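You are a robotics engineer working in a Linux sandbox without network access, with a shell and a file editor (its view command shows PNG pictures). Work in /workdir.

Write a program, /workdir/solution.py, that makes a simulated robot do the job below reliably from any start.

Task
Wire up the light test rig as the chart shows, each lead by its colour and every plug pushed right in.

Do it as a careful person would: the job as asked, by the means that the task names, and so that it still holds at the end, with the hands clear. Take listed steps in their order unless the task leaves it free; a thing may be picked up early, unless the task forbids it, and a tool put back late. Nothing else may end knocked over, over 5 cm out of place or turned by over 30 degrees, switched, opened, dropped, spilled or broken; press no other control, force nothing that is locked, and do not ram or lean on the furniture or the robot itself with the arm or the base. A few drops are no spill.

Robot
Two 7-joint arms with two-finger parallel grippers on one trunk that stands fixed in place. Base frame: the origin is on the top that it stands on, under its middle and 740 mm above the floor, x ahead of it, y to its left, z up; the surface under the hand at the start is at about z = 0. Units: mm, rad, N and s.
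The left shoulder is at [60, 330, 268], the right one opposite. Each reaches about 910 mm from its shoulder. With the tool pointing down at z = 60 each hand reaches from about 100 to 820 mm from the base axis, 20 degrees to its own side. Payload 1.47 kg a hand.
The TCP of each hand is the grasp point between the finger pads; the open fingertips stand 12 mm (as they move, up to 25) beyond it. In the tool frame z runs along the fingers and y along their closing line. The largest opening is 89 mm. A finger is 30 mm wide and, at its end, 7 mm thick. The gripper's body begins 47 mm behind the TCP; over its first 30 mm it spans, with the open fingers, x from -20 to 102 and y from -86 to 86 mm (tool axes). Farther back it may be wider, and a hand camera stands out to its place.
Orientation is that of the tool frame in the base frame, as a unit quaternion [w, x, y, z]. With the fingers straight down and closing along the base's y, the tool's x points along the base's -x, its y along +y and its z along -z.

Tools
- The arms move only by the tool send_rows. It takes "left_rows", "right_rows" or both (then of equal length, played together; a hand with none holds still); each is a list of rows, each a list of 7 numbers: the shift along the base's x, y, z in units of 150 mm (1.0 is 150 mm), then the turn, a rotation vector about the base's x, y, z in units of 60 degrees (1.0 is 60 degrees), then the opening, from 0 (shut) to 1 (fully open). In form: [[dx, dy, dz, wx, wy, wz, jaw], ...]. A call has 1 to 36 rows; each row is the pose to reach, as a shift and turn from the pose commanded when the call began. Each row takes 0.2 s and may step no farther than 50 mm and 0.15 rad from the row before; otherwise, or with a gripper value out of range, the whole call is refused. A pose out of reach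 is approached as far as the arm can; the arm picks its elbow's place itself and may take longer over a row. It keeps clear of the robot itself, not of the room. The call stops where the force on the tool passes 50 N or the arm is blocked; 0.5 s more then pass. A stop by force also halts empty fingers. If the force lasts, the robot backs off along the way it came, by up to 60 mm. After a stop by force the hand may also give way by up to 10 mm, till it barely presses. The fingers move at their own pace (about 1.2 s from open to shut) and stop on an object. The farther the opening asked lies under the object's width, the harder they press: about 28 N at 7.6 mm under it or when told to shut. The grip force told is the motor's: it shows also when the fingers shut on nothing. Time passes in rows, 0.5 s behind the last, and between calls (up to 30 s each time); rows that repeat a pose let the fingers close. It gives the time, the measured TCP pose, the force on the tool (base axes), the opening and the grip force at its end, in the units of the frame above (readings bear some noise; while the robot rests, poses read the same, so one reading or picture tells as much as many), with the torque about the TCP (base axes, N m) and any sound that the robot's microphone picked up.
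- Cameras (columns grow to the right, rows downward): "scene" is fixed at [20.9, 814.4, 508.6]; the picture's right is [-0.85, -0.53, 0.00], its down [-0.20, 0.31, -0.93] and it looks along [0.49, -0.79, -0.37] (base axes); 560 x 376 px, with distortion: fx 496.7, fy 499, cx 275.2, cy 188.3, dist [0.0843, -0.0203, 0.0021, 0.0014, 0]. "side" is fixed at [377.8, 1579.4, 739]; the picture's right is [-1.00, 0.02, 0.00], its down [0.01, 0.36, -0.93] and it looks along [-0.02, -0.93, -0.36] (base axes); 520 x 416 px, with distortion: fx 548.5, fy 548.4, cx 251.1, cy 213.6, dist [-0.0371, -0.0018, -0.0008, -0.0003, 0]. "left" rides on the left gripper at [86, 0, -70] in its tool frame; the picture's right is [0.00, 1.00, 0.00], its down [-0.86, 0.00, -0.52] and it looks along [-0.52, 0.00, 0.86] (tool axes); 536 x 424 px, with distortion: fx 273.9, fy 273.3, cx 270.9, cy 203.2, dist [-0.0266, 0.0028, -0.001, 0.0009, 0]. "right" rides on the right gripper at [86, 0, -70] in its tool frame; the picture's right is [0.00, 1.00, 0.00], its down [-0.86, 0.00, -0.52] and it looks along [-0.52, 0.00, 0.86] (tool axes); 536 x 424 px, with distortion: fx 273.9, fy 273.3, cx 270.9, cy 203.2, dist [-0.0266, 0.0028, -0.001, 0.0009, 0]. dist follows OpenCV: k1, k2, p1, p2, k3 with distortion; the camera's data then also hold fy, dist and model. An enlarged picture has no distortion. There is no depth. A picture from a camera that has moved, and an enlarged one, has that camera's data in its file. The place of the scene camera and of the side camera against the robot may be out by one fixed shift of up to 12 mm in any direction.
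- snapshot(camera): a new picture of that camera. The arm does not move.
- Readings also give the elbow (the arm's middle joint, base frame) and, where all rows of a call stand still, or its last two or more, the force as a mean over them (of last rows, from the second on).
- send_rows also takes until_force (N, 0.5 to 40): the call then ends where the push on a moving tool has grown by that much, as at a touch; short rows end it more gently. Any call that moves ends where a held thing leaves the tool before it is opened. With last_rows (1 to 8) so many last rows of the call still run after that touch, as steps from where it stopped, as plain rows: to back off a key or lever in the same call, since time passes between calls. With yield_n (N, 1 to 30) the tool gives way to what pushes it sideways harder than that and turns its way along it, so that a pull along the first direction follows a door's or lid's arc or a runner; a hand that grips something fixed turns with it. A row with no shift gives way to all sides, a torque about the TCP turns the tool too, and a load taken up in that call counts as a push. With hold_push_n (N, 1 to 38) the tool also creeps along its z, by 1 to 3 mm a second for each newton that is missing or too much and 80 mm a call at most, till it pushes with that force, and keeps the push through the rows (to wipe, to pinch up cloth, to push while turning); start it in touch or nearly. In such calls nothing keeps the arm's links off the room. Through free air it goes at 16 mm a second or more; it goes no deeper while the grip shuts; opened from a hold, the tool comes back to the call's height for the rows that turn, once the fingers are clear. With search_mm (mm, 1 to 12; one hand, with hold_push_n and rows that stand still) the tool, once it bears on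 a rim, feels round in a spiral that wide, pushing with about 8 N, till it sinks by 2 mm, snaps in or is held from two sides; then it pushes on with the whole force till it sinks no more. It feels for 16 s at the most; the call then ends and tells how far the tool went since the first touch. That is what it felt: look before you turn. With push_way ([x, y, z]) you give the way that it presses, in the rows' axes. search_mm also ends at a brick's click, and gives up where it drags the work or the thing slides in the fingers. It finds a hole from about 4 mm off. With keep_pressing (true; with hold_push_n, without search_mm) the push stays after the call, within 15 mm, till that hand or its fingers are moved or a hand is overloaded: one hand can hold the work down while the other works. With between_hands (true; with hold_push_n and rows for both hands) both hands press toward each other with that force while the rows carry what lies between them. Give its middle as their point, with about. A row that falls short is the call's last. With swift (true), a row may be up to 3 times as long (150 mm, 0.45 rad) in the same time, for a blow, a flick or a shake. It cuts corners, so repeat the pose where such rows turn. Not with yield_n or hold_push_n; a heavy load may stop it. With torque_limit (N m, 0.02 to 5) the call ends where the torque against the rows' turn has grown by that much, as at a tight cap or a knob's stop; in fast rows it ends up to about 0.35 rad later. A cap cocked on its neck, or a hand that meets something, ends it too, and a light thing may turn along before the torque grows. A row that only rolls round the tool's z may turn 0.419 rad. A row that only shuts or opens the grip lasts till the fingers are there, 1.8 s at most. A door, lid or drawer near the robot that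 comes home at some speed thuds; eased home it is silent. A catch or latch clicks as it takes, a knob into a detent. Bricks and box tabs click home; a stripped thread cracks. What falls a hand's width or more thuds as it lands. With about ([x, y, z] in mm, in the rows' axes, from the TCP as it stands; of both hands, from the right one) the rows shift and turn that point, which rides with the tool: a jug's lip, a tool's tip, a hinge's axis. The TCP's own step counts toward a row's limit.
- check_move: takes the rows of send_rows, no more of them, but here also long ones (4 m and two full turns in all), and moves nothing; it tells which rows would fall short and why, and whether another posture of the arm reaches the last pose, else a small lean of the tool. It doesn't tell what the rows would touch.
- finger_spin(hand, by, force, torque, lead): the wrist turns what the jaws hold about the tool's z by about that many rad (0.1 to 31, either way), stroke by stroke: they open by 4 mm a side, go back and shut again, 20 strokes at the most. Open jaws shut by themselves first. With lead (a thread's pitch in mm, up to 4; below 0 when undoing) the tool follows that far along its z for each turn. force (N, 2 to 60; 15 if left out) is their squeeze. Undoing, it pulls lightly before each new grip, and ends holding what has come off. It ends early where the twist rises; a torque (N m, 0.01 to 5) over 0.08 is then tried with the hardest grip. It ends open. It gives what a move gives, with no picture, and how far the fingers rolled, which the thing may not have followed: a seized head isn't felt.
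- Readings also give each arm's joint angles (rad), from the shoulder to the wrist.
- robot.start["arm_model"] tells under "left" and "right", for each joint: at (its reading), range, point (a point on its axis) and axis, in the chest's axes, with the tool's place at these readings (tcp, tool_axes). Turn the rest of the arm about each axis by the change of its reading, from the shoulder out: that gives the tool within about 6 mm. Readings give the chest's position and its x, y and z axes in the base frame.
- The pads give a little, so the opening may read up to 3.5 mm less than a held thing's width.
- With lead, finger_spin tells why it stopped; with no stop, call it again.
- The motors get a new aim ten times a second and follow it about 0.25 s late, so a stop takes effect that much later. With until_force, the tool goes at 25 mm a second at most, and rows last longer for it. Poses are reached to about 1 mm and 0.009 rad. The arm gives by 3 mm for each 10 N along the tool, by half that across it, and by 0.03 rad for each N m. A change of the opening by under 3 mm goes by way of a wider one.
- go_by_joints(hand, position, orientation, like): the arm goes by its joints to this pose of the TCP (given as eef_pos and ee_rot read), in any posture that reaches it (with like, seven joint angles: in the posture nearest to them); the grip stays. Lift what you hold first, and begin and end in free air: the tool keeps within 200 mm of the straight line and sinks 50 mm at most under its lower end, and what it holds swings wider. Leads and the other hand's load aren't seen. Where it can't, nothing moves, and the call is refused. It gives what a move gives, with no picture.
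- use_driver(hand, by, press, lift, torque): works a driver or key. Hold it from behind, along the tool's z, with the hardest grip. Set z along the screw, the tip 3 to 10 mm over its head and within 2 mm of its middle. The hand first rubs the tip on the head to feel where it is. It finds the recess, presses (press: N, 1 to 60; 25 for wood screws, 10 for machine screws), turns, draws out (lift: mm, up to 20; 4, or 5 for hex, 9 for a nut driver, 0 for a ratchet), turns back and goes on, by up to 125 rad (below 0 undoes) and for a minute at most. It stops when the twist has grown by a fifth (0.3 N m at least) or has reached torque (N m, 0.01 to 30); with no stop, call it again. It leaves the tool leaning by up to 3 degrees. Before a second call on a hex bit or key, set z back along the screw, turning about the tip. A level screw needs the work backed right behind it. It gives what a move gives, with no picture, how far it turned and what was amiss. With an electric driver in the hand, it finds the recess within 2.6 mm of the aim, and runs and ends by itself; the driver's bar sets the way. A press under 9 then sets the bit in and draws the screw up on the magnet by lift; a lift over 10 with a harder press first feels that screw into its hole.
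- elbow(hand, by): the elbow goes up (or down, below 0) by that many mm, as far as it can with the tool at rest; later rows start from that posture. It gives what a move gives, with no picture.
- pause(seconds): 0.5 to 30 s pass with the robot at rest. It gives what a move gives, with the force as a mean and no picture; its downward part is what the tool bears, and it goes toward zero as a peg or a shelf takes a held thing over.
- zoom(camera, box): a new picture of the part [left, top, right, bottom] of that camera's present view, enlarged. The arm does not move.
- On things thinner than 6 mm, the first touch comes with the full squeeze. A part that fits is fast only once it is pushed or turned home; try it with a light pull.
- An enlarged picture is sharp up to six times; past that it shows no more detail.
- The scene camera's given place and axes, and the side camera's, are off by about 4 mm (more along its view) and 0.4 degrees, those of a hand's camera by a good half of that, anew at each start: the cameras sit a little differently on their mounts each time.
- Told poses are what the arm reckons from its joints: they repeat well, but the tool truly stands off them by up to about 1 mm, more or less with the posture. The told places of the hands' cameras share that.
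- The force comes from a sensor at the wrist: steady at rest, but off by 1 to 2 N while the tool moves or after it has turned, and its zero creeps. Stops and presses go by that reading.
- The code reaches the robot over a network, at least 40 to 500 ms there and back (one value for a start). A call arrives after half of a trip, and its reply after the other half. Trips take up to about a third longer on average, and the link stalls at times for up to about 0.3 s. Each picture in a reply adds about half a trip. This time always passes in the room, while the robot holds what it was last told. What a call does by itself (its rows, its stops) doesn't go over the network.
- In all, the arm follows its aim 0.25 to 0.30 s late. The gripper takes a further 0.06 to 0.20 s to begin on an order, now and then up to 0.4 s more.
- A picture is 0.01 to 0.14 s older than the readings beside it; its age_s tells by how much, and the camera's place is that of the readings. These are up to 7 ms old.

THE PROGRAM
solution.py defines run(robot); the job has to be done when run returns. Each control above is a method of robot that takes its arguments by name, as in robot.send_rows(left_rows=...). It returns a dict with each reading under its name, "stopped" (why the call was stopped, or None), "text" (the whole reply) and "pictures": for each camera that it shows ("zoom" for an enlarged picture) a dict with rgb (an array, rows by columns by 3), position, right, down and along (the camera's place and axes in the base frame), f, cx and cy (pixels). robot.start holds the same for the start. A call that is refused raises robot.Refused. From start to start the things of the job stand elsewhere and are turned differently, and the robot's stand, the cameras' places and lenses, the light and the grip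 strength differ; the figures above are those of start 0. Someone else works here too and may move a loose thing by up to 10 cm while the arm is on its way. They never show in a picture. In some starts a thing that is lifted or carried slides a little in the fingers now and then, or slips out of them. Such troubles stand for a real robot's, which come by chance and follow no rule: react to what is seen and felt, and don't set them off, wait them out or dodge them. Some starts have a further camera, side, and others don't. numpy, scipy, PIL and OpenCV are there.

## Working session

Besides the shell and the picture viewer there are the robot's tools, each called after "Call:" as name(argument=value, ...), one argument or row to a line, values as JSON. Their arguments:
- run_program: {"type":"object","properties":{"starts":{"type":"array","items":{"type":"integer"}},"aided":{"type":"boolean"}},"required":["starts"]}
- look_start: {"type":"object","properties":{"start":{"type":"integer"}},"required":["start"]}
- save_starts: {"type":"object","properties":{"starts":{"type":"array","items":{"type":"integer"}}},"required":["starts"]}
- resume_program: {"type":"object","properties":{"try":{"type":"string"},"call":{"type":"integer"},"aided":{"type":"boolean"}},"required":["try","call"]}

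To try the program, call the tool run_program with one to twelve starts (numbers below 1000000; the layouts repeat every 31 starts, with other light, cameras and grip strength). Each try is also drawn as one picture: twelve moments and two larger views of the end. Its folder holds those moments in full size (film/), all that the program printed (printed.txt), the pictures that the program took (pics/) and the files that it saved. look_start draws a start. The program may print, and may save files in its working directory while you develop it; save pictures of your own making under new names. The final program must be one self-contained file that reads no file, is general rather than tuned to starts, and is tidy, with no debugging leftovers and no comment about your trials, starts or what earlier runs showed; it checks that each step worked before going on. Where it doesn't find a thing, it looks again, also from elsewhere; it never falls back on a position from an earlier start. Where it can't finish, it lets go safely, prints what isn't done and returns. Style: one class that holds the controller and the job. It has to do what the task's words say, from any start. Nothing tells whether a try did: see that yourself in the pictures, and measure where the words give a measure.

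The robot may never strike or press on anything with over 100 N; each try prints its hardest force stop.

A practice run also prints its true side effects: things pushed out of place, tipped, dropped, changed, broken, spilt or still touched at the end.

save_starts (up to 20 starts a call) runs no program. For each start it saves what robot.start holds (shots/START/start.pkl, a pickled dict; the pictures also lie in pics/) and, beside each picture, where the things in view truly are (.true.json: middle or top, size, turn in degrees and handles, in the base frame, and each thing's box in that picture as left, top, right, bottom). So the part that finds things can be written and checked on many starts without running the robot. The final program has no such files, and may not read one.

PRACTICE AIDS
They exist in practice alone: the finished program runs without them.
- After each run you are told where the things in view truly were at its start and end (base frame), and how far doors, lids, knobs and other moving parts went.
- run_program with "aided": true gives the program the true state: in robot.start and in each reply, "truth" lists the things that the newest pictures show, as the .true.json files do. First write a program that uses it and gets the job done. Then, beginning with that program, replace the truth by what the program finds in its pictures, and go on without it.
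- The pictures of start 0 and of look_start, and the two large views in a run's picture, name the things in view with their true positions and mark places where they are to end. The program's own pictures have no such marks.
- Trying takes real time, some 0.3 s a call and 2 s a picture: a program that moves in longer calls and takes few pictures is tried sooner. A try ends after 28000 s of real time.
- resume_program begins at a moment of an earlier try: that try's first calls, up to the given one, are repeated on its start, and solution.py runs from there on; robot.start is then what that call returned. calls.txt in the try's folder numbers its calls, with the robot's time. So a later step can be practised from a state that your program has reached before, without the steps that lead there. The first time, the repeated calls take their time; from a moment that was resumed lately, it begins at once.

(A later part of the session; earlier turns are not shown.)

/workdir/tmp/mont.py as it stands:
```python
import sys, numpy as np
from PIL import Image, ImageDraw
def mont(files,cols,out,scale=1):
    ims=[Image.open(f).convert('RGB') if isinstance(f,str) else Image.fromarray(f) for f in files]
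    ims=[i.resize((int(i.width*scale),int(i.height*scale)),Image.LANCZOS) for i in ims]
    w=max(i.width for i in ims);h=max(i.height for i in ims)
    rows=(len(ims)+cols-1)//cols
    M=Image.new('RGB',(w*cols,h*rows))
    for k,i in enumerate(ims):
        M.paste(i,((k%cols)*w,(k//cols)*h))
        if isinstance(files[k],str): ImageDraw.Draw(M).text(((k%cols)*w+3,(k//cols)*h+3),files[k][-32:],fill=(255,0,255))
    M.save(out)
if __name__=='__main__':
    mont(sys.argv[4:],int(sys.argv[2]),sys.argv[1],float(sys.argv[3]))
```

View /workdir/tmp/a.png

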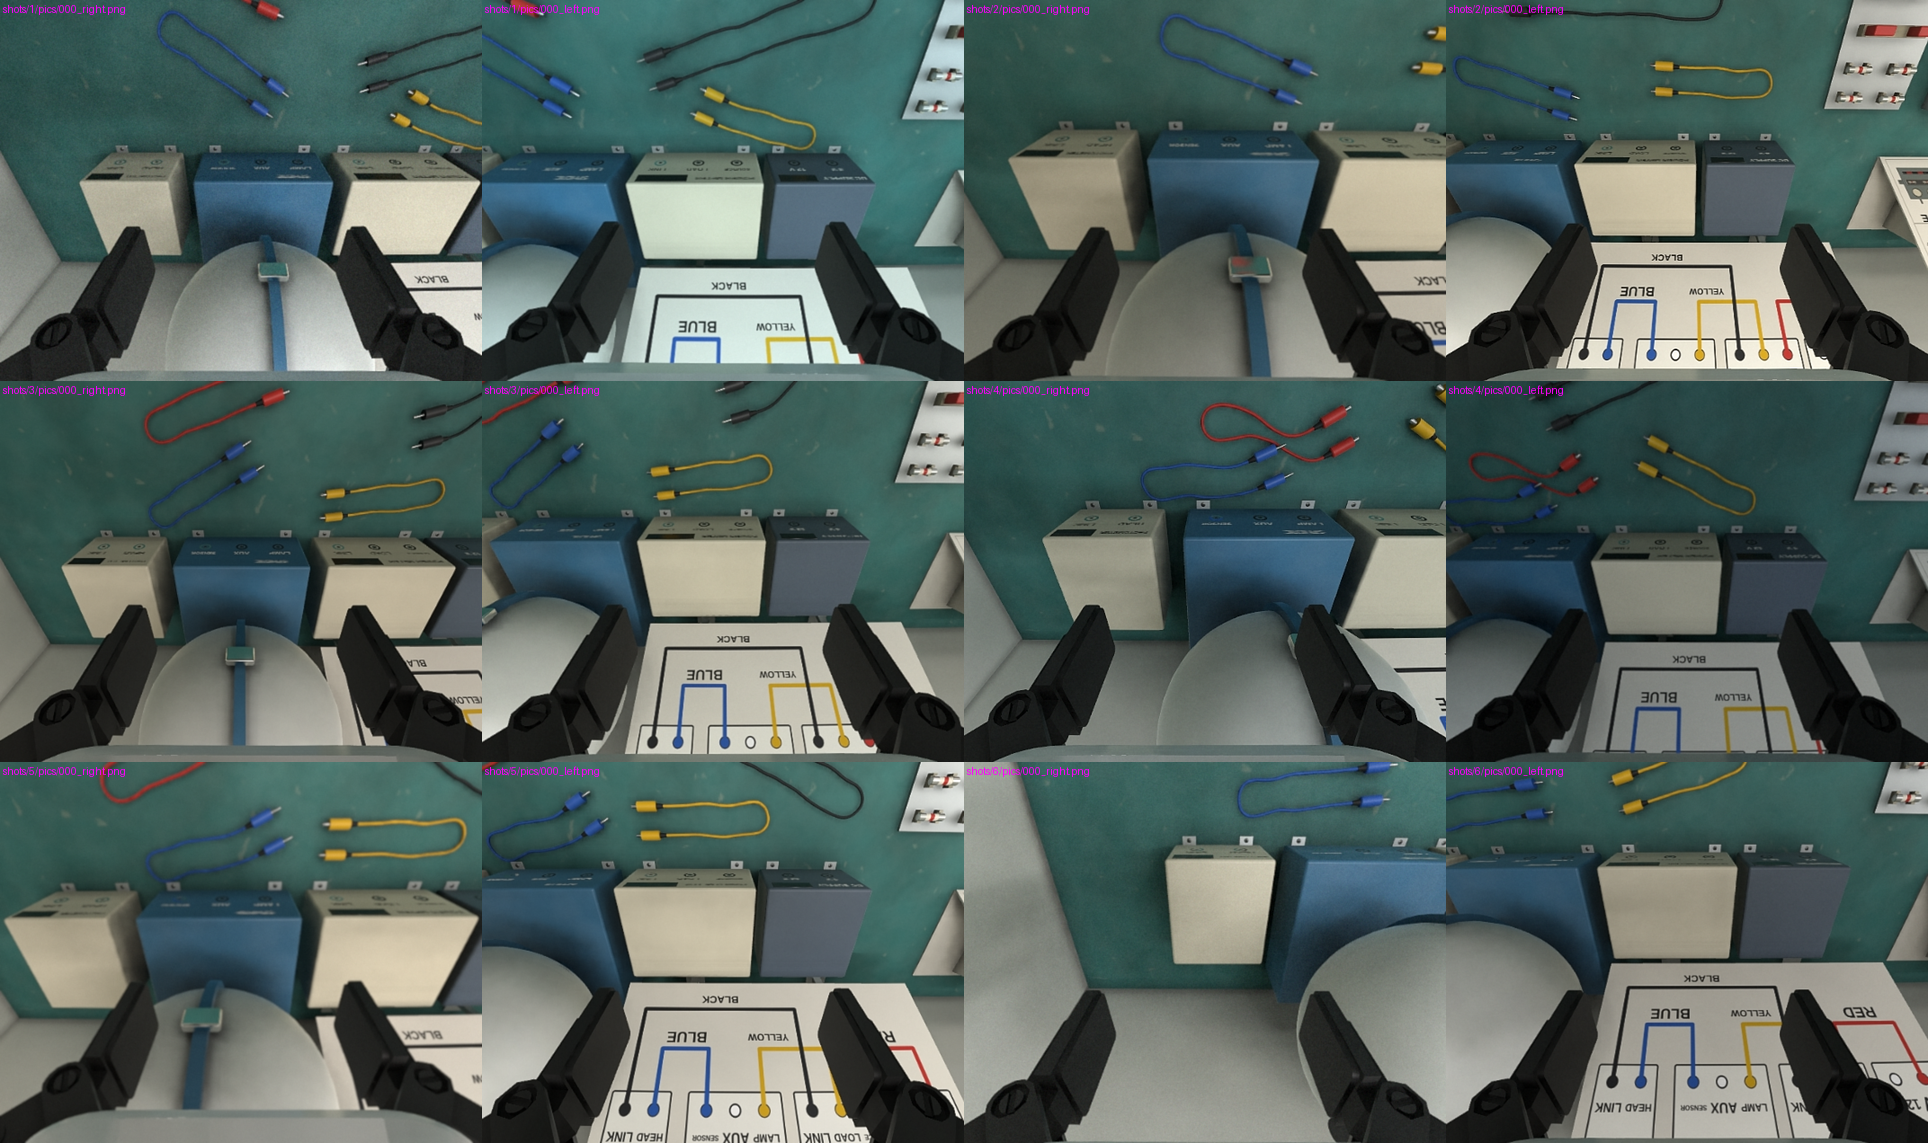

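```bash
cd /workdir; mkdir -p dev; cat > dev/base.py <<'E'
import numpy as np, cv2, pickle, time
from scipy.spatial.transform import Rotation as Rot
from PIL import Image
DOWN = np.diag([-1.0, 1.0, -1.0])
def rz(a): return Rot.from_euler('z', a, degrees=True).as_matrix()
def ry(a): return Rot.from_euler('y', a, degrees=True).as_matrix()
def rx(a): return Rot.from_euler('x', a, degrees=True).as_matrix()
def tool(yaw, tilt): return rz(yaw) @ ry(-tilt) @ DOWN
class Base:
    def __init__(s, robot):
        s.r = robot; s.last = robot.start
        s.jaw = {h: min(1, s.last[h+'_gripper_width']/88.8) if s.last[h+'_grasp_force'] < 5 else 0.0 for h in ('left','right')}
        s.n = 0
    def pose(s, h):
        q = s.last[h+'_ee_rot']
        return np.array(s.last[h+'_eef_pos'], float), Rot.from_quat([*q[1:], q[0]]).as_matrix()
    def rows(s, h, p, R, step=40, turn=0.13):
        p0, R0 = s.pose(h)
        d = np.array(p, float) - p0; w = Rot.from_matrix(R @ R0.T).as_rotvec()
        n = int(max(1, np.ceil(np.linalg.norm(d)/step), np.ceil(np.linalg.norm(w)/turn)))
        return [[*(d*k/n/150), *(w*k/n/(np.pi/3)), s.jaw[h]] for k in range(1, n+1)]
    def move(s, h, p=None, R=None, jaw=None, step=40, hold=0, **kw):
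        p0, R0 = s.pose(h)
        p = p0 if p is None else p; R = R0 if R is None else R
        if jaw is not None: s.jaw[h] = jaw
        rows = s.rows(h, p, R, step); rows += [rows[-1]]*hold
        s.last = s.r.send_rows(**{h+'_rows': [[float(v) for v in r] for r in rows]}, **kw)
        p1, R1 = s.pose(h)
        print(f"t={s.last['clock']:.1f} {h} to {np.round(p,1)} err {np.round(p1-p,1)} rot {np.round(np.degrees(Rot.from_matrix(R1@R.T).as_rotvec()),2)} F {s.last[h+'_force']} T {s.last[h+'_ft_torque']} w {s.last[h+'_gripper_width']} g {s.last[h+'_grasp_force']} stop {s.last['stopped']} q {s.last[h+'_joint angles']}")
        return s.last
    def keep(s, name, pic, h=None):
        pic = dict(pic)
        if h: pic['tcp'], pic['R'] = s.pose(h); pic['width'] = s.last[h+'_gripper_width']
        pic['truth'] = s.last.get('truth')
        pickle.dump(pic, open(f'{s.n:03d}_{name}.pkl', 'wb')); s.n += 1
        return pic
    def snap(s, cam, name='snap'):
        r = s.r.snapshot(camera=cam)
        p = r['pictures'][cam]; 
        if 'truth' in r: s.last['truth'] = r['truth']
        return s.keep(name, p, cam if cam in s.jaw else None)
    def zoom(s, cam, box, name='zoom'):
        r = s.r.zoom(camera=cam, box=[int(v) for v in box])
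        if 'truth' in r: s.last['truth'] = r['truth']
        return s.keep(name, r['pictures']['zoom'], cam if cam in s.jaw else None)
def project(pic, P):
    d = np.asarray(P, float) - pic['position']
    z = d @ pic['along']; x = d @ pic['right']/z; y = d @ pic['down']/z
    if pic.get('dist') is not None:
        k1,k2,p1,p2,k3 = pic['dist']; r2 = x*x+y*y; g = 1+k1*r2+k2*r2**2+k3*r2**3
        x, y = x*g+2*p1*x*y+p2*(r2+2*x*x), y*g+p1*(r2+2*y*y)+2*p2*x*y
    return np.stack([pic['f']*x+pic['cx'], pic.get('fy', pic['f'])*y+pic['cy']], -1)
E
cat dev/base.py > solution.py; cat >> solution.py <<'E'
def run(robot):
    b = Base(robot)
    print(robot.start.get('truth'))
    r = b.move('left', [330,130,250], tool(0,55))
    print(r['text'], r.keys(), r['pictures'].keys())
    p = b.snap('left','chart')
    r = robot.zoom(camera='left', box=[130,60,400,274]); print(r['text'], r.keys(), {k:(v if k!='rgb' else v.shape) for k,v in r['pictures']['zoom'].items()})
    b.move('left', [400,130,90], tool(0,35))
    p = b.snap('left','face')
    for y in (230,150,70):
        u,v = project(p,[480,y,45]); b.zoom('left',[u-67,v-53,u+67,v+53])
    b.move('left', [330,-20,80], tool(0,-31))
    p = b.snap('left','top')
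    for P in ([315,-22,7],[354,-15,7],[266,-36,7]):
        u,v = project(p,P); b.zoom('left',[u-50,v-40,u+50,v+40])
    b.move('left', [330,230,250], tool(0,0))
    b.move('right', [330,-170,200], tool(0,35))
    b.move('right', [400,-170,90], tool(0,35))
    p = b.snap('right','face')
    for y in (-80,-170,-290):
        u,v = project(p,[480,y,45]); b.zoom('right',[max(0,u-67),v-53,u+67,v+53])
    b.move('right', [330,-160,80], tool(0,-31))
    p = b.snap('right','top')
    for P in ([363,-148,7],[403,-150,7],[265,-176,7]):
        u,v = project(p,P); b.zoom('right',[u-50,v-40,u+50,v+40])
    b.snap('side'); b.snap('scene')
E
```

```text
(no output)
```

Call:
run_program(
  starts=[0],
  aided=true,
)

```text
start 0: the program ran to its end; ended at 19 s after 27 calls; force stops 0; side effects: none; picture: runs/002_start0/film.png
truly, at the start (base frame, mm): red lead middle [250.0, -282.0, 3.0]; red plug middle [225.0, -178.0, 7.0], turned 2.0 degrees; red plug middle [265.0, -176.0, 7.0], turned 3.0 degrees; yellow lead middle [316.0, 85.0, 3.0]; yellow plug middle [315.0, -22.0, 7.0], turned 10.0 degrees; yellow plug middle [354.0, -15.0, 7.0], turned -160.0 degrees; blue lead middle [378.0, -256.0, 3.0]; blue plug middle [363.0, -148.0, 7.0], turned 179.0 degrees; blue plug middle [403.0, -150.0, 7.0], turned -3.0 degrees; black lead middle [188.0, 113.0, 2.0]; black plug middle [229.0, -51.0, 7.0], turned 21.0 degrees; black plug middle [266.0, -36.0, 7.0], turned 21.0 degrees
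truly, at the end (base frame, mm): red lead middle [250.0, -282.0, 3.0]; red plug middle [225.0, -178.0, 7.0], turned 2.0 degrees; red plug middle [265.0, -176.0, 7.0], turned 3.0 degrees; yellow lead middle [316.0, 85.0, 3.0]; yellow plug middle [315.0, -22.0, 7.0], turned 10.0 degrees; yellow plug middle [354.0, -15.0, 7.0], turned -160.0 degrees; blue lead middle [378.0, -256.0, 3.0]; blue plug middle [363.0, -148.0, 7.0], turned 179.0 degrees; blue plug middle [403.0, -150.0, 7.0], turned -3.0 degrees; black lead middle [188.0, 113.0, 2.0]; black plug middle [229.0, -51.0, 7.0], turned 21.0 degrees; black plug middle [266.0, -36.0, 7.0], turned 21.0 degrees; red link plug middle [275.0, 458.0, 26.0], turned -90.0 degrees; cartridge fuse middle [329.0, 454.0, 19.0], turned -90.0 degrees; cartridge fuse middle [374.0, 454.0, 19.0], turned -90.0 degrees; red link plug middle [225.0, 458.0, 26.0], turned -90.0 degrees
ow: [-93.8, 459.8, 487.0]
right_eef_pos: [351.8, -172.9, 354.6]
right_ee_rot: [0.0, 0.0, 1.0, 0.0]
right_force: [0.1, 0.2, 0.2]
right_ft_torque: [-0.03, 0.03, 0.0]
right_gripper_width: 88.8
right_grasp_force: 0.0
right_joint angles: [1.096, -0.559, -0.433, 2.135, -0.225, 1.525, -2.409]
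right_elbow: [26.8, -442.2, 541.9]
left joints allow a turn about the tool's z of: [1.745, -2.967]
chest position: [-0.0, -0.1, 268.0]
chest axes: [[1.0, 0.0, 0.0], [0.0, 1.0, 0.0], [0.0, 0.0, 1.0]] dict_keys(['stopped', 'text', 'clock', 'left_eef_pos', 'left_ee_rot', 'left_force', 'left_ft_torque', 'left_gripper_width', 'left_grasp_force', 'left_joint angles', 'left_elbow', 'right_eef_pos', 'right_ee_rot', 'right_force', 'right_ft_torque', 'right_gripper_width', 'right_grasp_force', 'right_joint angles', 'right_elbow', "left joints allow a turn about the tool's z of", 'chest position', 'chest axes', 'truth', 'pictures']) dict_keys([])
1.94 times; it has an f, cx and cy of its own dict_keys(['stopped', 'text', '1.94 times; it has an f, cx and cy of its own', 'truth', 'pictures']) {'position': array([221.3, 129.9, 220.4]), 'right': array([1.5e-03, 1.0e+00, 1.0e-04]), 'down': array([ 7.060e-02, -2.000e-04,  9.975e-01]), 'along': array([ 0.9975, -0.0014, -0.0706]), 'f': 531.4, 'cx': 280.1, 'cy': 281.9, 'age_s': 0.114, 'rgb': (421, 536, 3)}
t=4.5 left to [400 130  90] err [ 0.8  0.1 -0.6] rot [-0.03 -0.02  0.11] F [0.4, -0.4, 0.6] T [0.04, 0.09, 0.04] w 88.8 g 0.0 stop None q [0.384, -0.112, 0.141, 2.712, -1.581, 0.279, -1.107]
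t=7.8 left to [330 -20  80] err [-0.1 -0.2  1.4] rot [-0.22 -0.04  0.06] F [0.8, 0.0, 0.1] T [0.01, 0.09, -0.02] w 88.8 g 0.0 stop None q [0.565, 0.417, 0.192, 1.955, 0.307, 1.199, -2.559]
t=11.1 left to [330 230 250] err [-1.1  0.2 -1.2] rot [ 0.    0.11 -0.11] F [-0.2, 0.1, 0.5] T [-0.02, -0.03, 0.0] w 88.8 g 0.0 stop None q [0.405, -0.66, -0.04, 2.557, -0.026, 1.246, -2.761]
t=12.9 right to [ 330 -170  200] err [-0.3 -0.3 -0.4] rot [ 0.03 -0.02 -0.11] F [-1.1, -1.3, 0.5] T [0.15, -0.08, 0.11] w 88.8 g 0.0 stop None q [0.838, -0.901, -0.124, 2.988, -0.791, 0.73, -1.881]
t=14.3 right to [ 400 -170   90] err [1.2 0.4 0.6] rot [ 0.14 -0.02 -0.07] F [-1.1, -0.8, 1.0] T [0.07, -0.05, 0.06] w 88.8 g 0.0 stop None q [0.431, -0.169, -0.045, 2.768, -1.717, 0.225, -1.101]
t=17.7 right to [ 330 -160   80] err [-0.7  0.6  0.8] rot [-0.02 -0.04  0.36] F [0.8, 1.0, -0.7] T [-0.14, 0.15, 0.09] w 88.8 g 0.0 stop None q [0.909, 0.159, -0.49, 2.33, 0.295, 1.197, -2.927]
```

```bash
cd /workdir; ls runs/002_start0 runs/002_start0/pics; cat runs/002_start0/calls.txt | cut -c1-150; python3 tmp/mont.py tmp/a.png 3 1 $(ls runs/002_start0/pics/*.png | head -9); python3 tmp/mont.py tmp/b.png 3 1 $(ls runs/002_start0/pics/*.png | tail -n +10|head -9)
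```

```text
runs/002_start0:
000_chart.pkl
001_face.pkl
002_zoom.pkl
003_zoom.pkl
004_zoom.pkl
005_top.pkl
006_zoom.pkl
007_zoom.pkl
008_zoom.pkl
009_face.pkl
010_zoom.pkl
011_zoom.pkl
012_zoom.pkl
013_top.pkl
014_zoom.pkl
015_zoom.pkl
016_zoom.pkl
017_snap.pkl
018_snap.pkl
calls.txt
film
film.png
pics
printed.txt
solution.py

runs/002_start0/pics:
000_left.json
000_left.png
000_right.json
000_right.png
000_scene.json
000_scene.png
000_side.json
000_side.png
002_left.json
002_left.png
003_zoom.json
003_zoom.png
005_left.json
005_left.png
006_zoom.json
006_zoom.png
007_zoom.json
007_zoom.png
009_zoom.json
009_zoom.png
011_left.json
011_left.png
012_zoom.json
012_zoom.png
013_zoom.json
013_zoom.png
014_zoom.json
014_zoom.png
019_right.json
019_right.png
020_zoom.json
020_zoom.png
021_zoom.json
021_zoom.png
022_zoom.json
022_zoom.png
025_right.json
025_right.png
026_zoom.json
026_zoom.png
027_zoom.json
027_zoom.png
028_zoom.json
028_zoom.png
029_side.json
029_side.png
030_scene.json
030_scene.png
1 2.4 s send_rows
2 2.5 s snapshot
3 2.7 s zoom
4 4.5 s send_rows
5 4.6 s snapshot
6 4.9 s zoom
7 5.1 s zoom
8 5.3 s zoom
9 7.8 s send_rows
10 8.0 s snapshot
11 8.2 s zoom
12 8.4 s zoom
13 8.6 s zoom
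14 11.1 s send_rows
15 12.9 s send_rows
16 14.3 s send_rows
17 14.5 s snapshot
18 14.7 s zoom
19 14.9 s zoom
20 15.1 s zoom
21 17.7 s send_rows
22 17.8 s snapshot
23 18.0 s zoom
24 18.3 s zoom
25 18.5 s zoom
26 18.7 s snapshot
27 18.9 s snapshot
```

View /workdir/tmp/a.png

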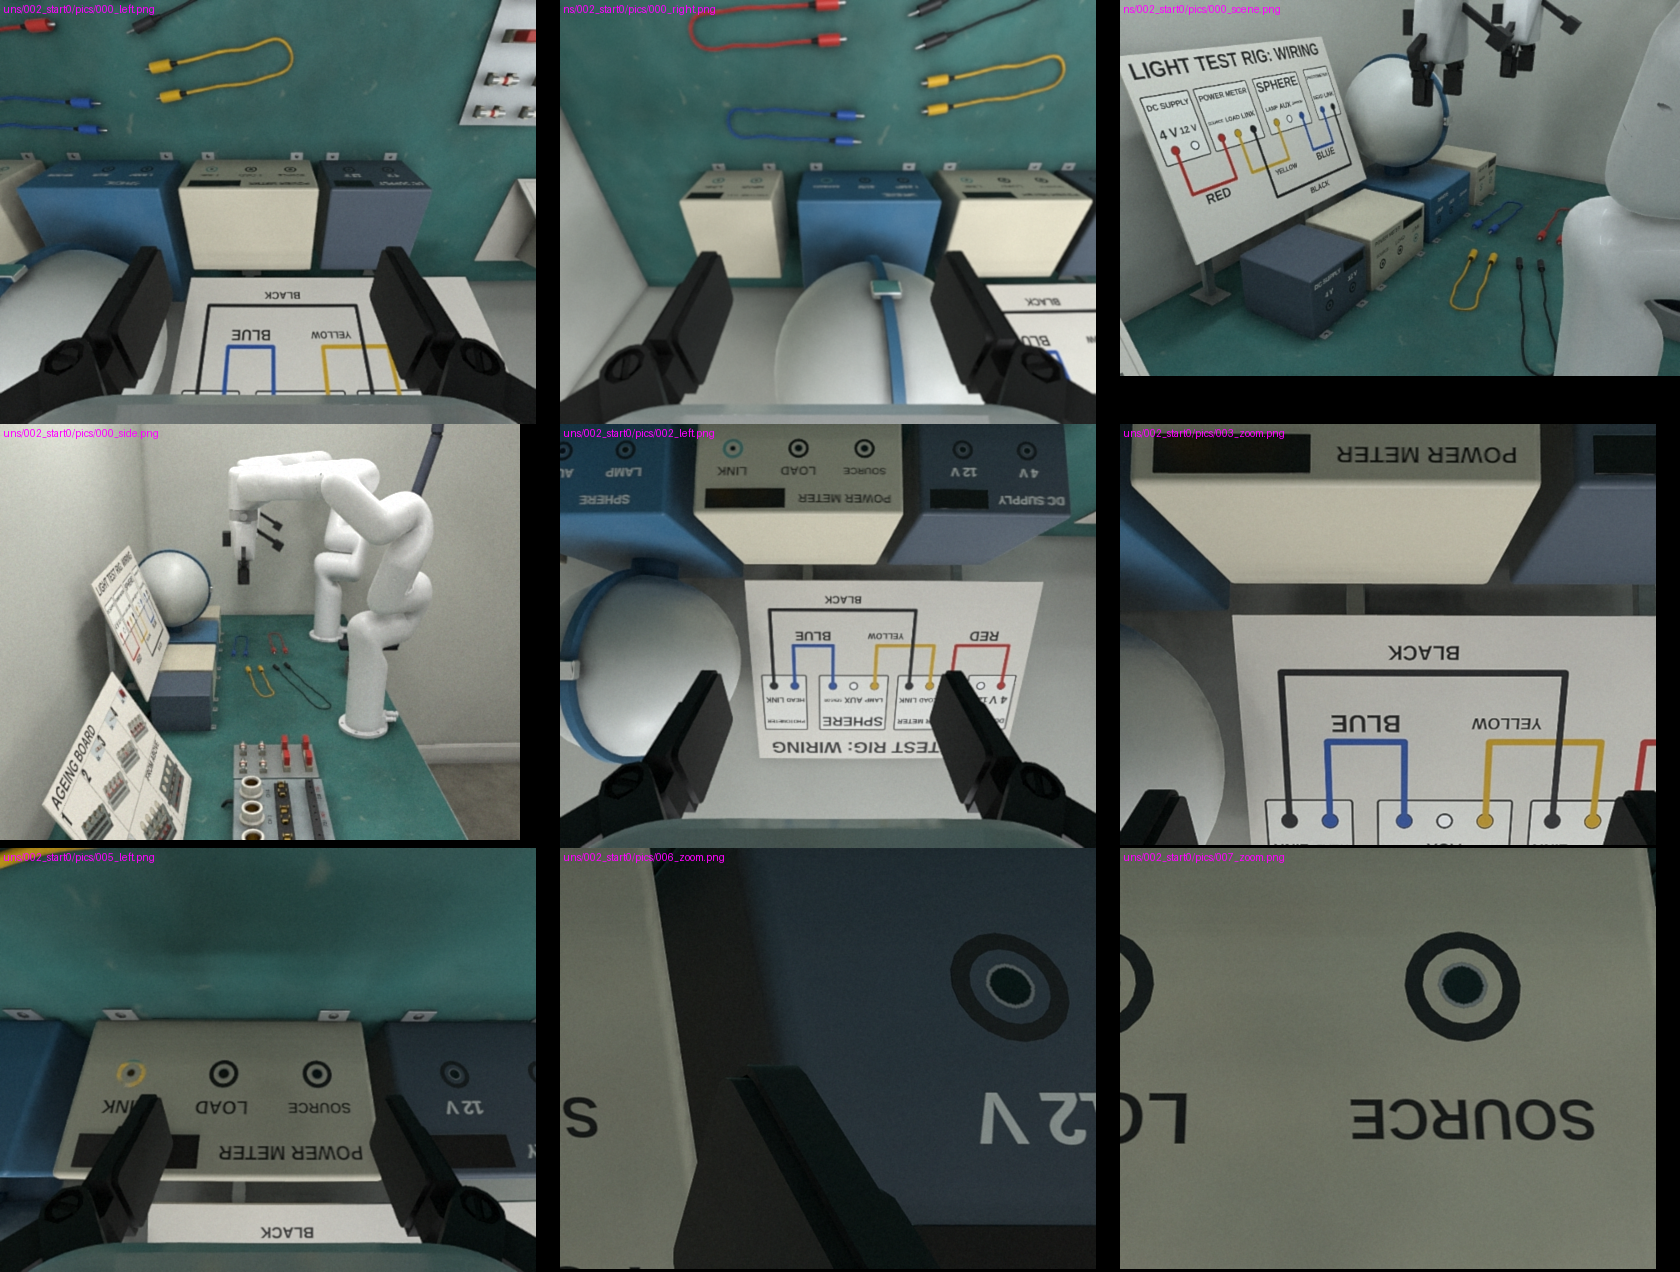

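View /workdir/tmp/b.png

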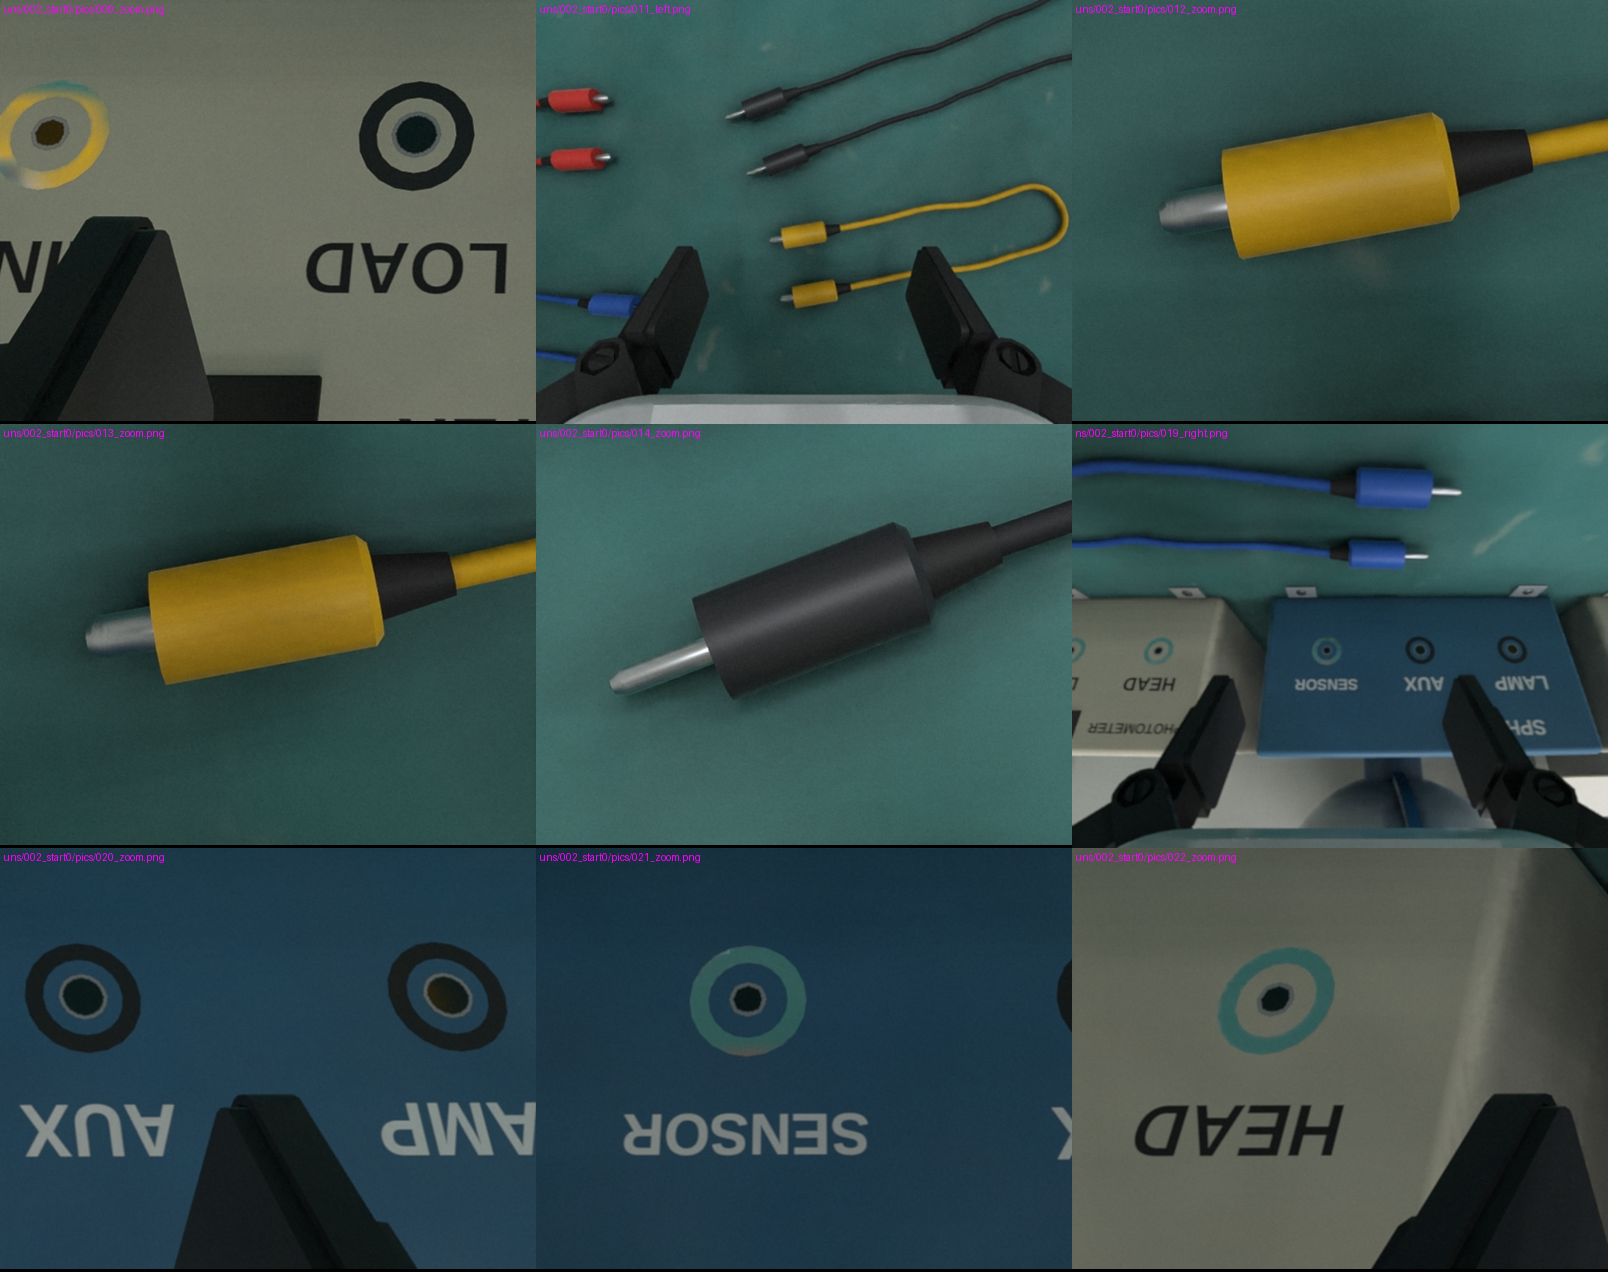

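View /workdir/runs/002_start0/film.png

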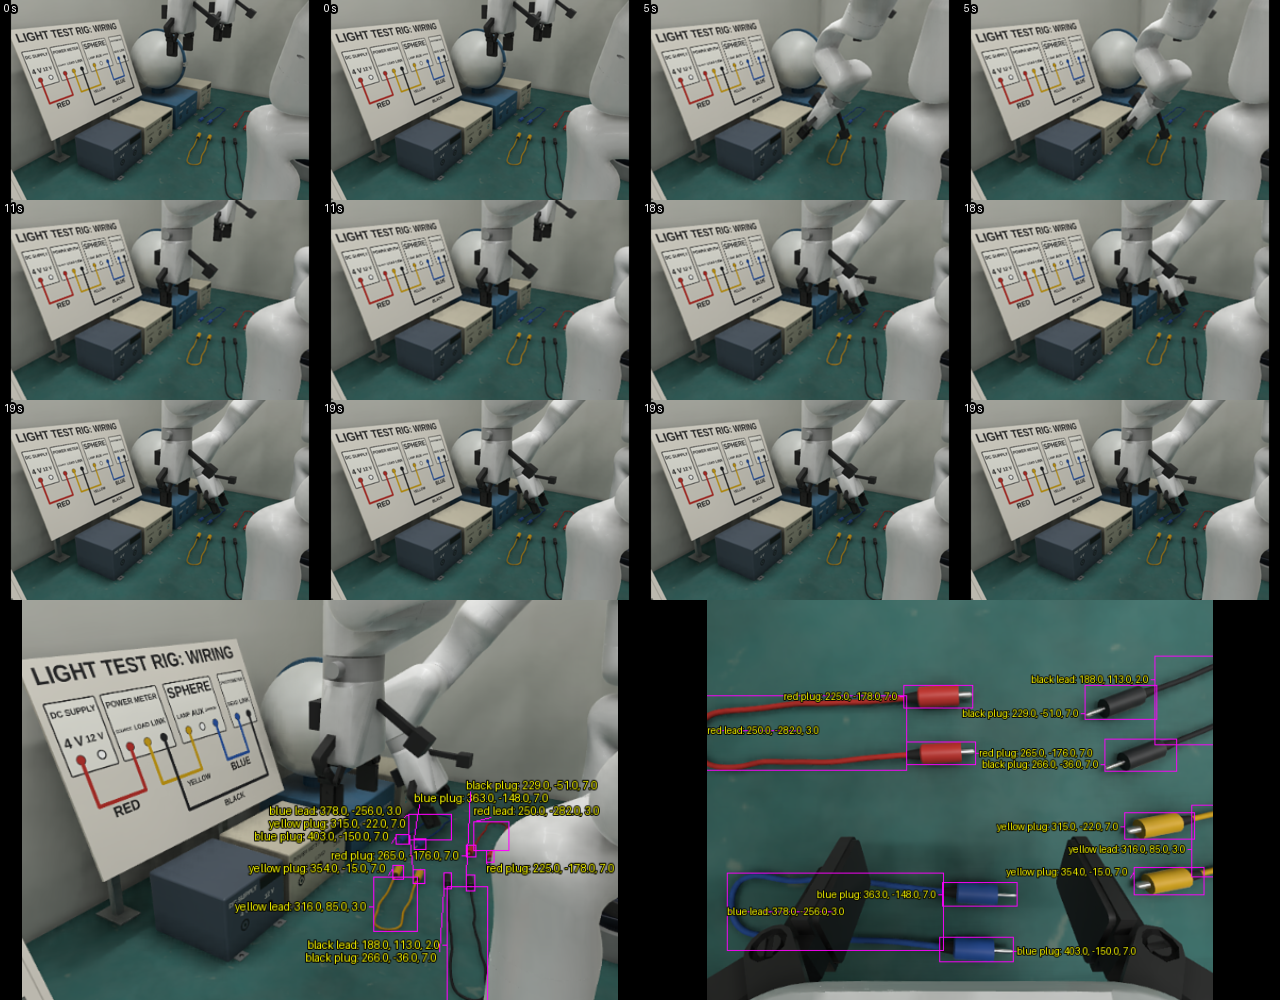

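```bash
cd /workdir; cat > tmp/g.py <<'E'
import sys; sys.path[:0]=['dev','tmp']
from base import *
from mont import mont
def rect(pic,o,a,b,na,nb):
    P=np.array(o,float)+np.arange(na)[None,:,None]*np.array(a,float)+np.arange(nb)[:,None,None]*np.array(b,float)
    uv=project(pic,P).astype(np.float32)
    return cv2.remap(pic['rgb'],uv[...,0],uv[...,1],cv2.INTER_CUBIC)
if __name__=='__main__':
  ims=[]
  for s in range(16):
    d=pickle.load(open(f'shots/{s}/start.pkl','rb'))
    a=rect(d['pictures']['left'],[600,450,0],[0,-1,0],[-1,0,0],950,260)
    b=rect(d['pictures']['right'],[600,450,0],[0,-1,0],[-1,0,0],950,260)
    m=int(450-(d['left_eef_pos'][1]+d['right_eef_pos'][1])/2)
    a[:,m:]=b[:,m:]
    for x in range(350,601,50): a[min(259,600-x),::4]=255
    for y in range(-450,451,50): a[::4,450-y]=255 if y else (255,0,0)
    ims.append(a[60:])
  mont(ims,2,'tmp/a.png')
E
python3 tmp/g.py
```

```text
(no output)
```

View /workdir/tmp/a.png

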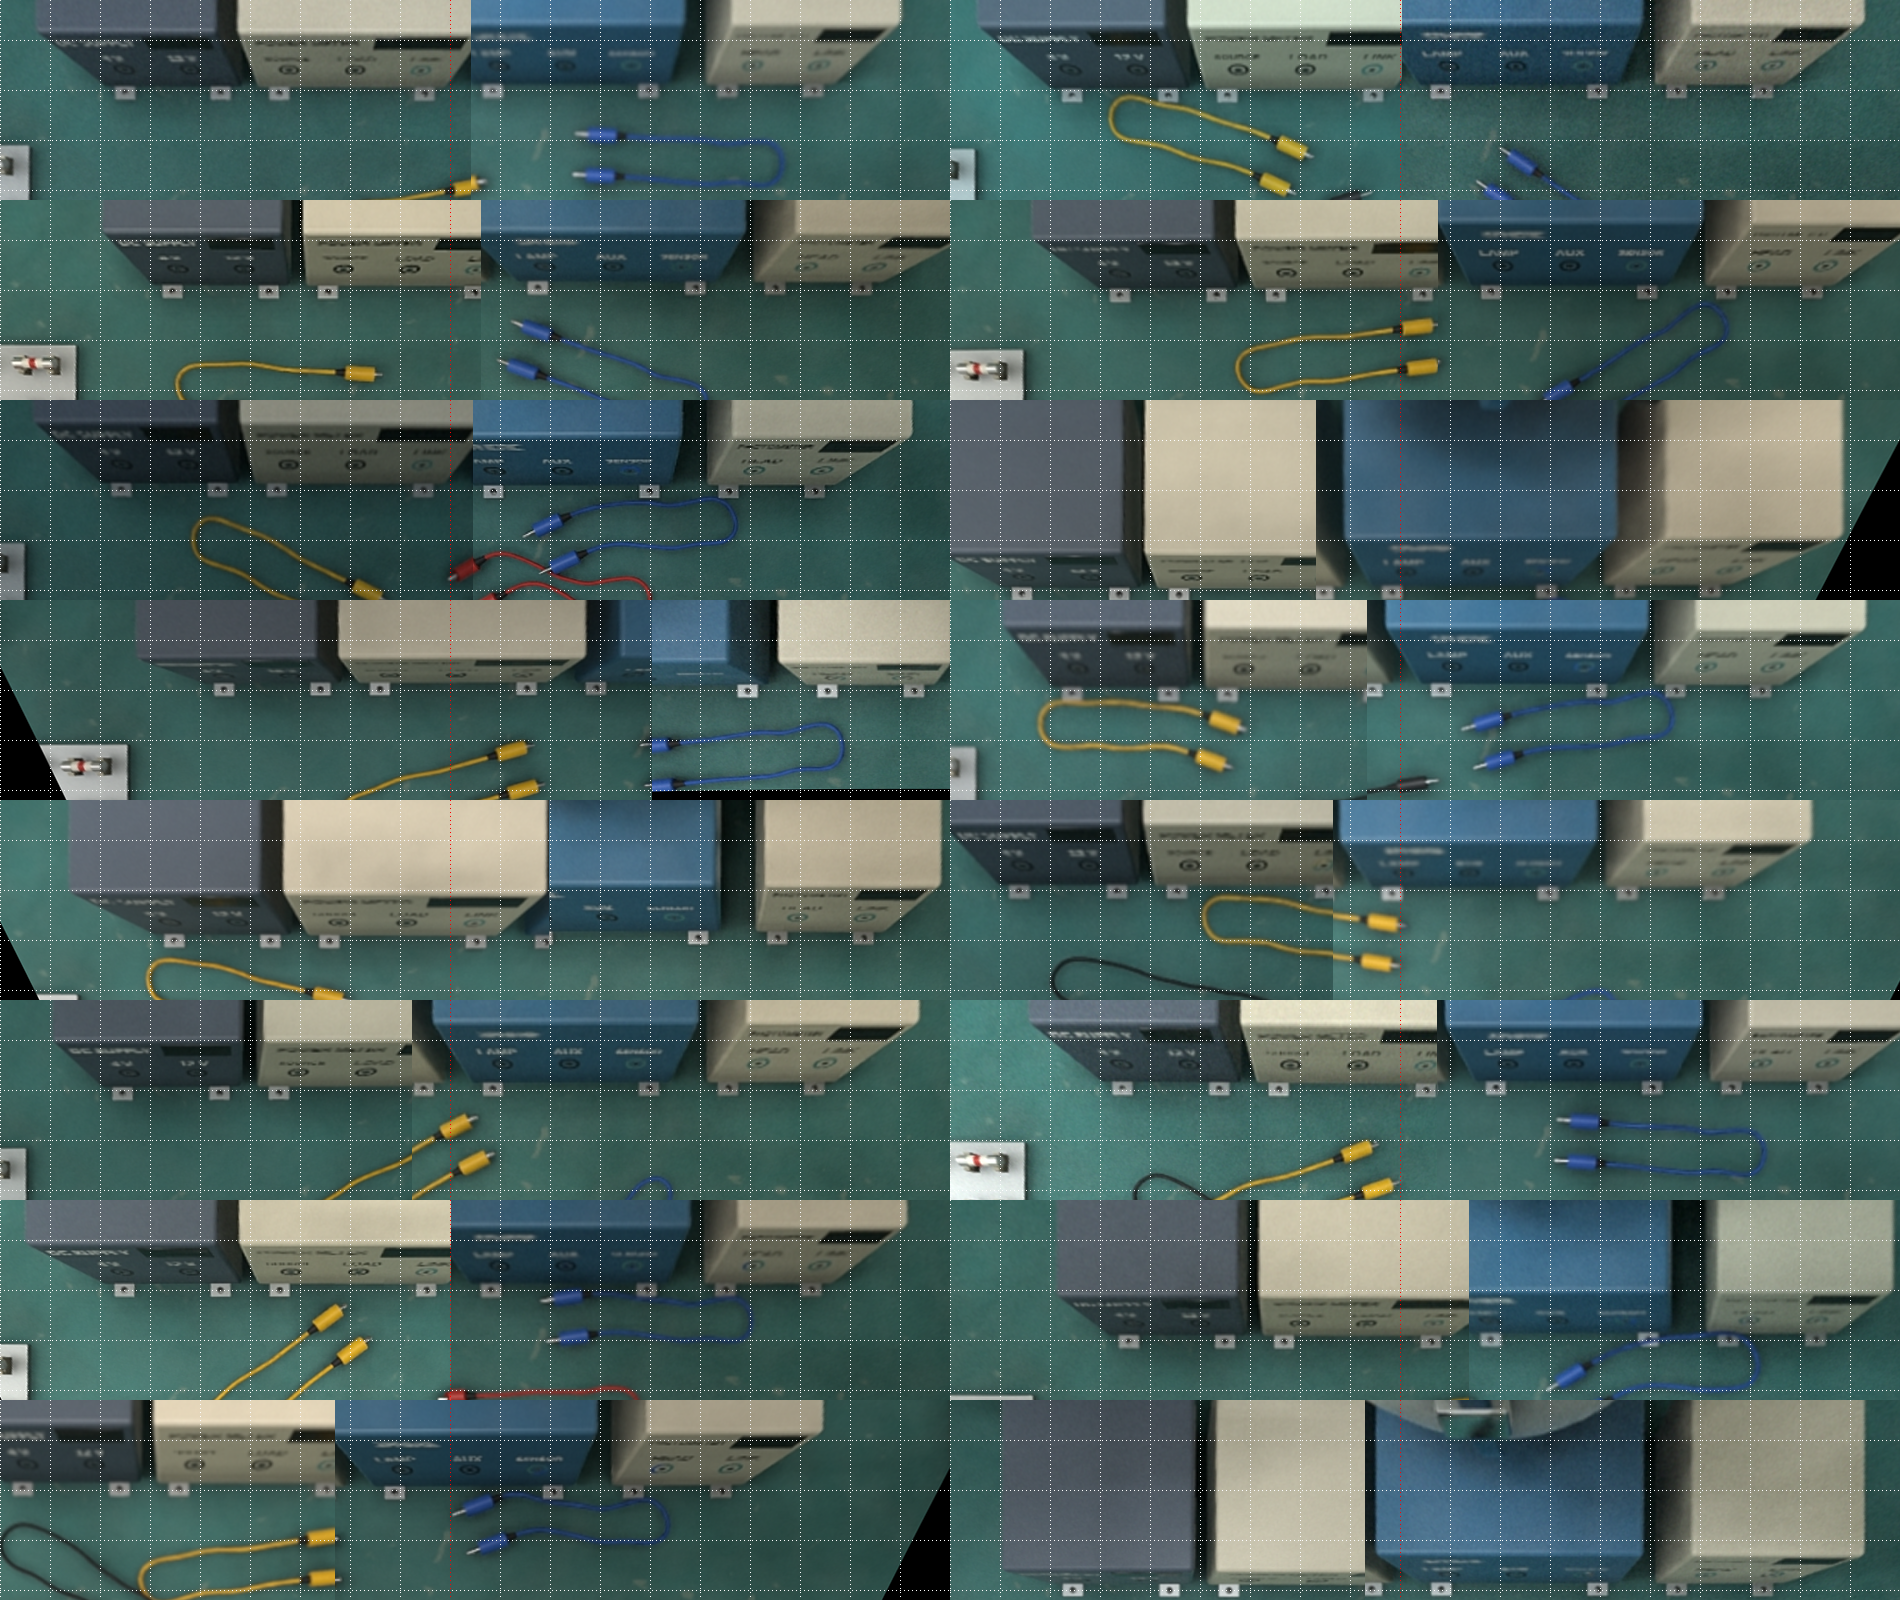

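```bash
cd /workdir; cat dev/base.py > solution.py; cat >> solution.py <<'E'
def run(robot):
    b = Base(robot)
    b.move('left', [280,200,150], tool(0,0))
    b.move('right', [280,-100,260], tool(0,0))
    r = robot.go_by_joints(hand='right', position=[280,-50,260], orientation=np.roll(Rot.from_matrix(tool(90,58.87)).as_quat(),1).tolist())
    b.last = r; print(r['text'])
    def look(name):
        p = b.snap('right',name)
        u,v = project(p,b.pose('left')[0]+[0,0,90]); b.zoom('right',[u-120,v-95,u+120,v+95],name)
    b.move('left', jaw=0.16, hold=3); look('side14')
    p = b.snap('right'); u,v = project(p,b.pose('left')[0]); b.zoom('right',[u-45,v-36,u+45,v+36],'sidetip')
    b.move('left', R=tool(180,0)@rz(1)); look('front14')
    b.zoom('right',[u-45,v-36,u+45,v+36],'fronttip')
    b.move('left', jaw=0.34, hold=3); look('front30')
    b.move('left', jaw=0.7, hold=3); look('front62')
    b.move('left', [280,200,300], tool(220,10))
    b.snap('left','mast')
    b.zoom('side',[60,100,260,260]); b.zoom('side',[280,100,480,260])
E
```

```text
(no output)
```

Call:
run_program(
  starts=[0],
  aided=true,
)

```text
start 0: the program crashed; ended at 8 s after 6 calls; force stops 1, the hardest at 50 N; side effects: none; picture: runs/003_start0/film.png
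truly, at the start (base frame, mm): red lead middle [250.0, -282.0, 3.0]; red plug middle [225.0, -178.0, 7.0], turned 2.0 degrees; red plug middle [265.0, -176.0, 7.0], turned 3.0 degrees; yellow lead middle [316.0, 85.0, 3.0]; yellow plug middle [315.0, -22.0, 7.0], turned 10.0 degrees; yellow plug middle [354.0, -15.0, 7.0], turned -160.0 degrees; blue lead middle [378.0, -256.0, 3.0]; blue plug middle [363.0, -148.0, 7.0], turned 179.0 degrees; blue plug middle [403.0, -150.0, 7.0], turned -3.0 degrees; black lead middle [188.0, 113.0, 2.0]; black plug middle [229.0, -51.0, 7.0], turned 21.0 degrees; black plug middle [266.0, -36.0, 7.0], turned 21.0 degrees
truly, at the end (base frame, mm): red lead middle [250.0, -282.0, 3.0]; red plug middle [225.0, -178.0, 7.0], turned 2.0 degrees; red plug middle [265.0, -176.0, 7.0], turned 3.0 degrees; yellow lead middle [316.0, 85.0, 3.0]; yellow plug middle [315.0, -22.0, 7.0], turned 10.0 degrees; yellow plug middle [354.0, -15.0, 7.0], turned -160.0 degrees; blue lead middle [378.0, -256.0, 3.0]; blue plug middle [363.0, -148.0, 7.0], turned 179.0 degrees; blue plug middle [403.0, -150.0, 7.0], turned -3.0 degrees; black lead middle [188.0, 113.0, 2.0]; black plug middle [229.0, -51.0, 7.0], turned 21.0 degrees; black plug middle [266.0, -36.0, 7.0], turned 21.0 degrees; red link plug middle [275.0, 458.0, 26.0], turned -90.0 degrees; red link plug middle [225.0, 458.0, 26.0], turned -90.0 degrees; cartridge fuse middle [329.0, 454.0, 19.0], turned -90.0 degrees; cartridge fuse middle [374.0, 454.0, 19.0], turned -90.0 degrees
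t=1.8 left to [280 200 150] err [ 0.   0.3 -0.5] rot [0. 0. 0.] F [-0.3, -0.2, 0.6] T [0.04, -0.04, 0.0] w 88.8 g 0.1 stop None q [0.918, -0.74, -0.396, 2.857, -0.312, 1.007, -2.351]
t=3.3 right to [ 280 -100  260] err [-0.8  0.4  0. ] rot [-0.23 -0.11  0.  ] F [0.0, 0.4, 0.3] T [-0.06, -0.01, -0.01] w 88.8 g 0.0 stop None q [1.148, -0.567, -0.278, 2.445, -0.159, 1.253, -2.18]
clock: 5.4
left_eef_pos: [280.2, 200.2, 150.0]
left_ee_rot: [0.0, 0.0, 1.0, 0.0]
left_force: [0.4, -0.3, 0.2]
left_ft_torque: [0.04, 0.06, 0.0]
left_gripper_width: 88.8
left_grasp_force: 0.0
left_joint angles: [0.918, -0.74, -0.396, 2.855, -0.312, 1.009, -2.351]
left_elbow: [-22.0, 471.0, 516.9]
right_eef_pos: [458.3, -67.1, 294.2]
right_ee_rot: [0.352, -0.156, 0.921, 0.062]
right_force: [-3.2, -3.8, 2.3]
right_ft_torque: [0.14, -0.01, 0.02]
right_gripper_width: 88.8
right_grasp_force: 0.0
right_joint angles: [0.925, -0.419, -0.318, 2.515, -0.794, 0.408, -2.251]
right_elbow: [29.1, -397.8, 556.0]
chest position: [-0.0, -0.1, 268.0]
chest axes: [[1.0, 0.0, 0.0], [0.0, 1.0, 0.0], [0.0, 0.0, 1.0]]
stops so far: 1, the hardest at 50 N
stopped (right hand): the force on the tool passed its limit at 50 N (the readings are from after the stop); the commanded pose is now the measured one
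t=7.8 left to [280.2 200.2 150. ] err [-0.1  0.   0. ] rot [0. 0. 0.] F [0.2, -0.2, 0.2] T [0.03, 0.03, -0.01] w 14.4 g 0.1 stop None q [0.918, -0.74, -0.396, 2.855, -0.312, 1.007, -2.351]
Traceback (most recent call last):
  File "solution.py", line 62, in run
    b.move('left', jaw=0.16, hold=3); look('side14')
                                      ~~~~^^^^^^^^^^
  File "solution.py", line 61, in look
    u,v = project(p,b.pose('left')[0]+[0,0,90]); b.zoom('right',[u-120,v-95,u+120,v+95],name)
                                                 ~~~~~~^^^^^^^^^^^^^^^^^^^^^^^^^^^^^^^^^^^^^^
  File "solution.py", line 43, in zoom
    r = s.r.zoom(camera=cam, box=[int(v) for v in box])
Refused: 10807 is not a number from 0 to 536
```

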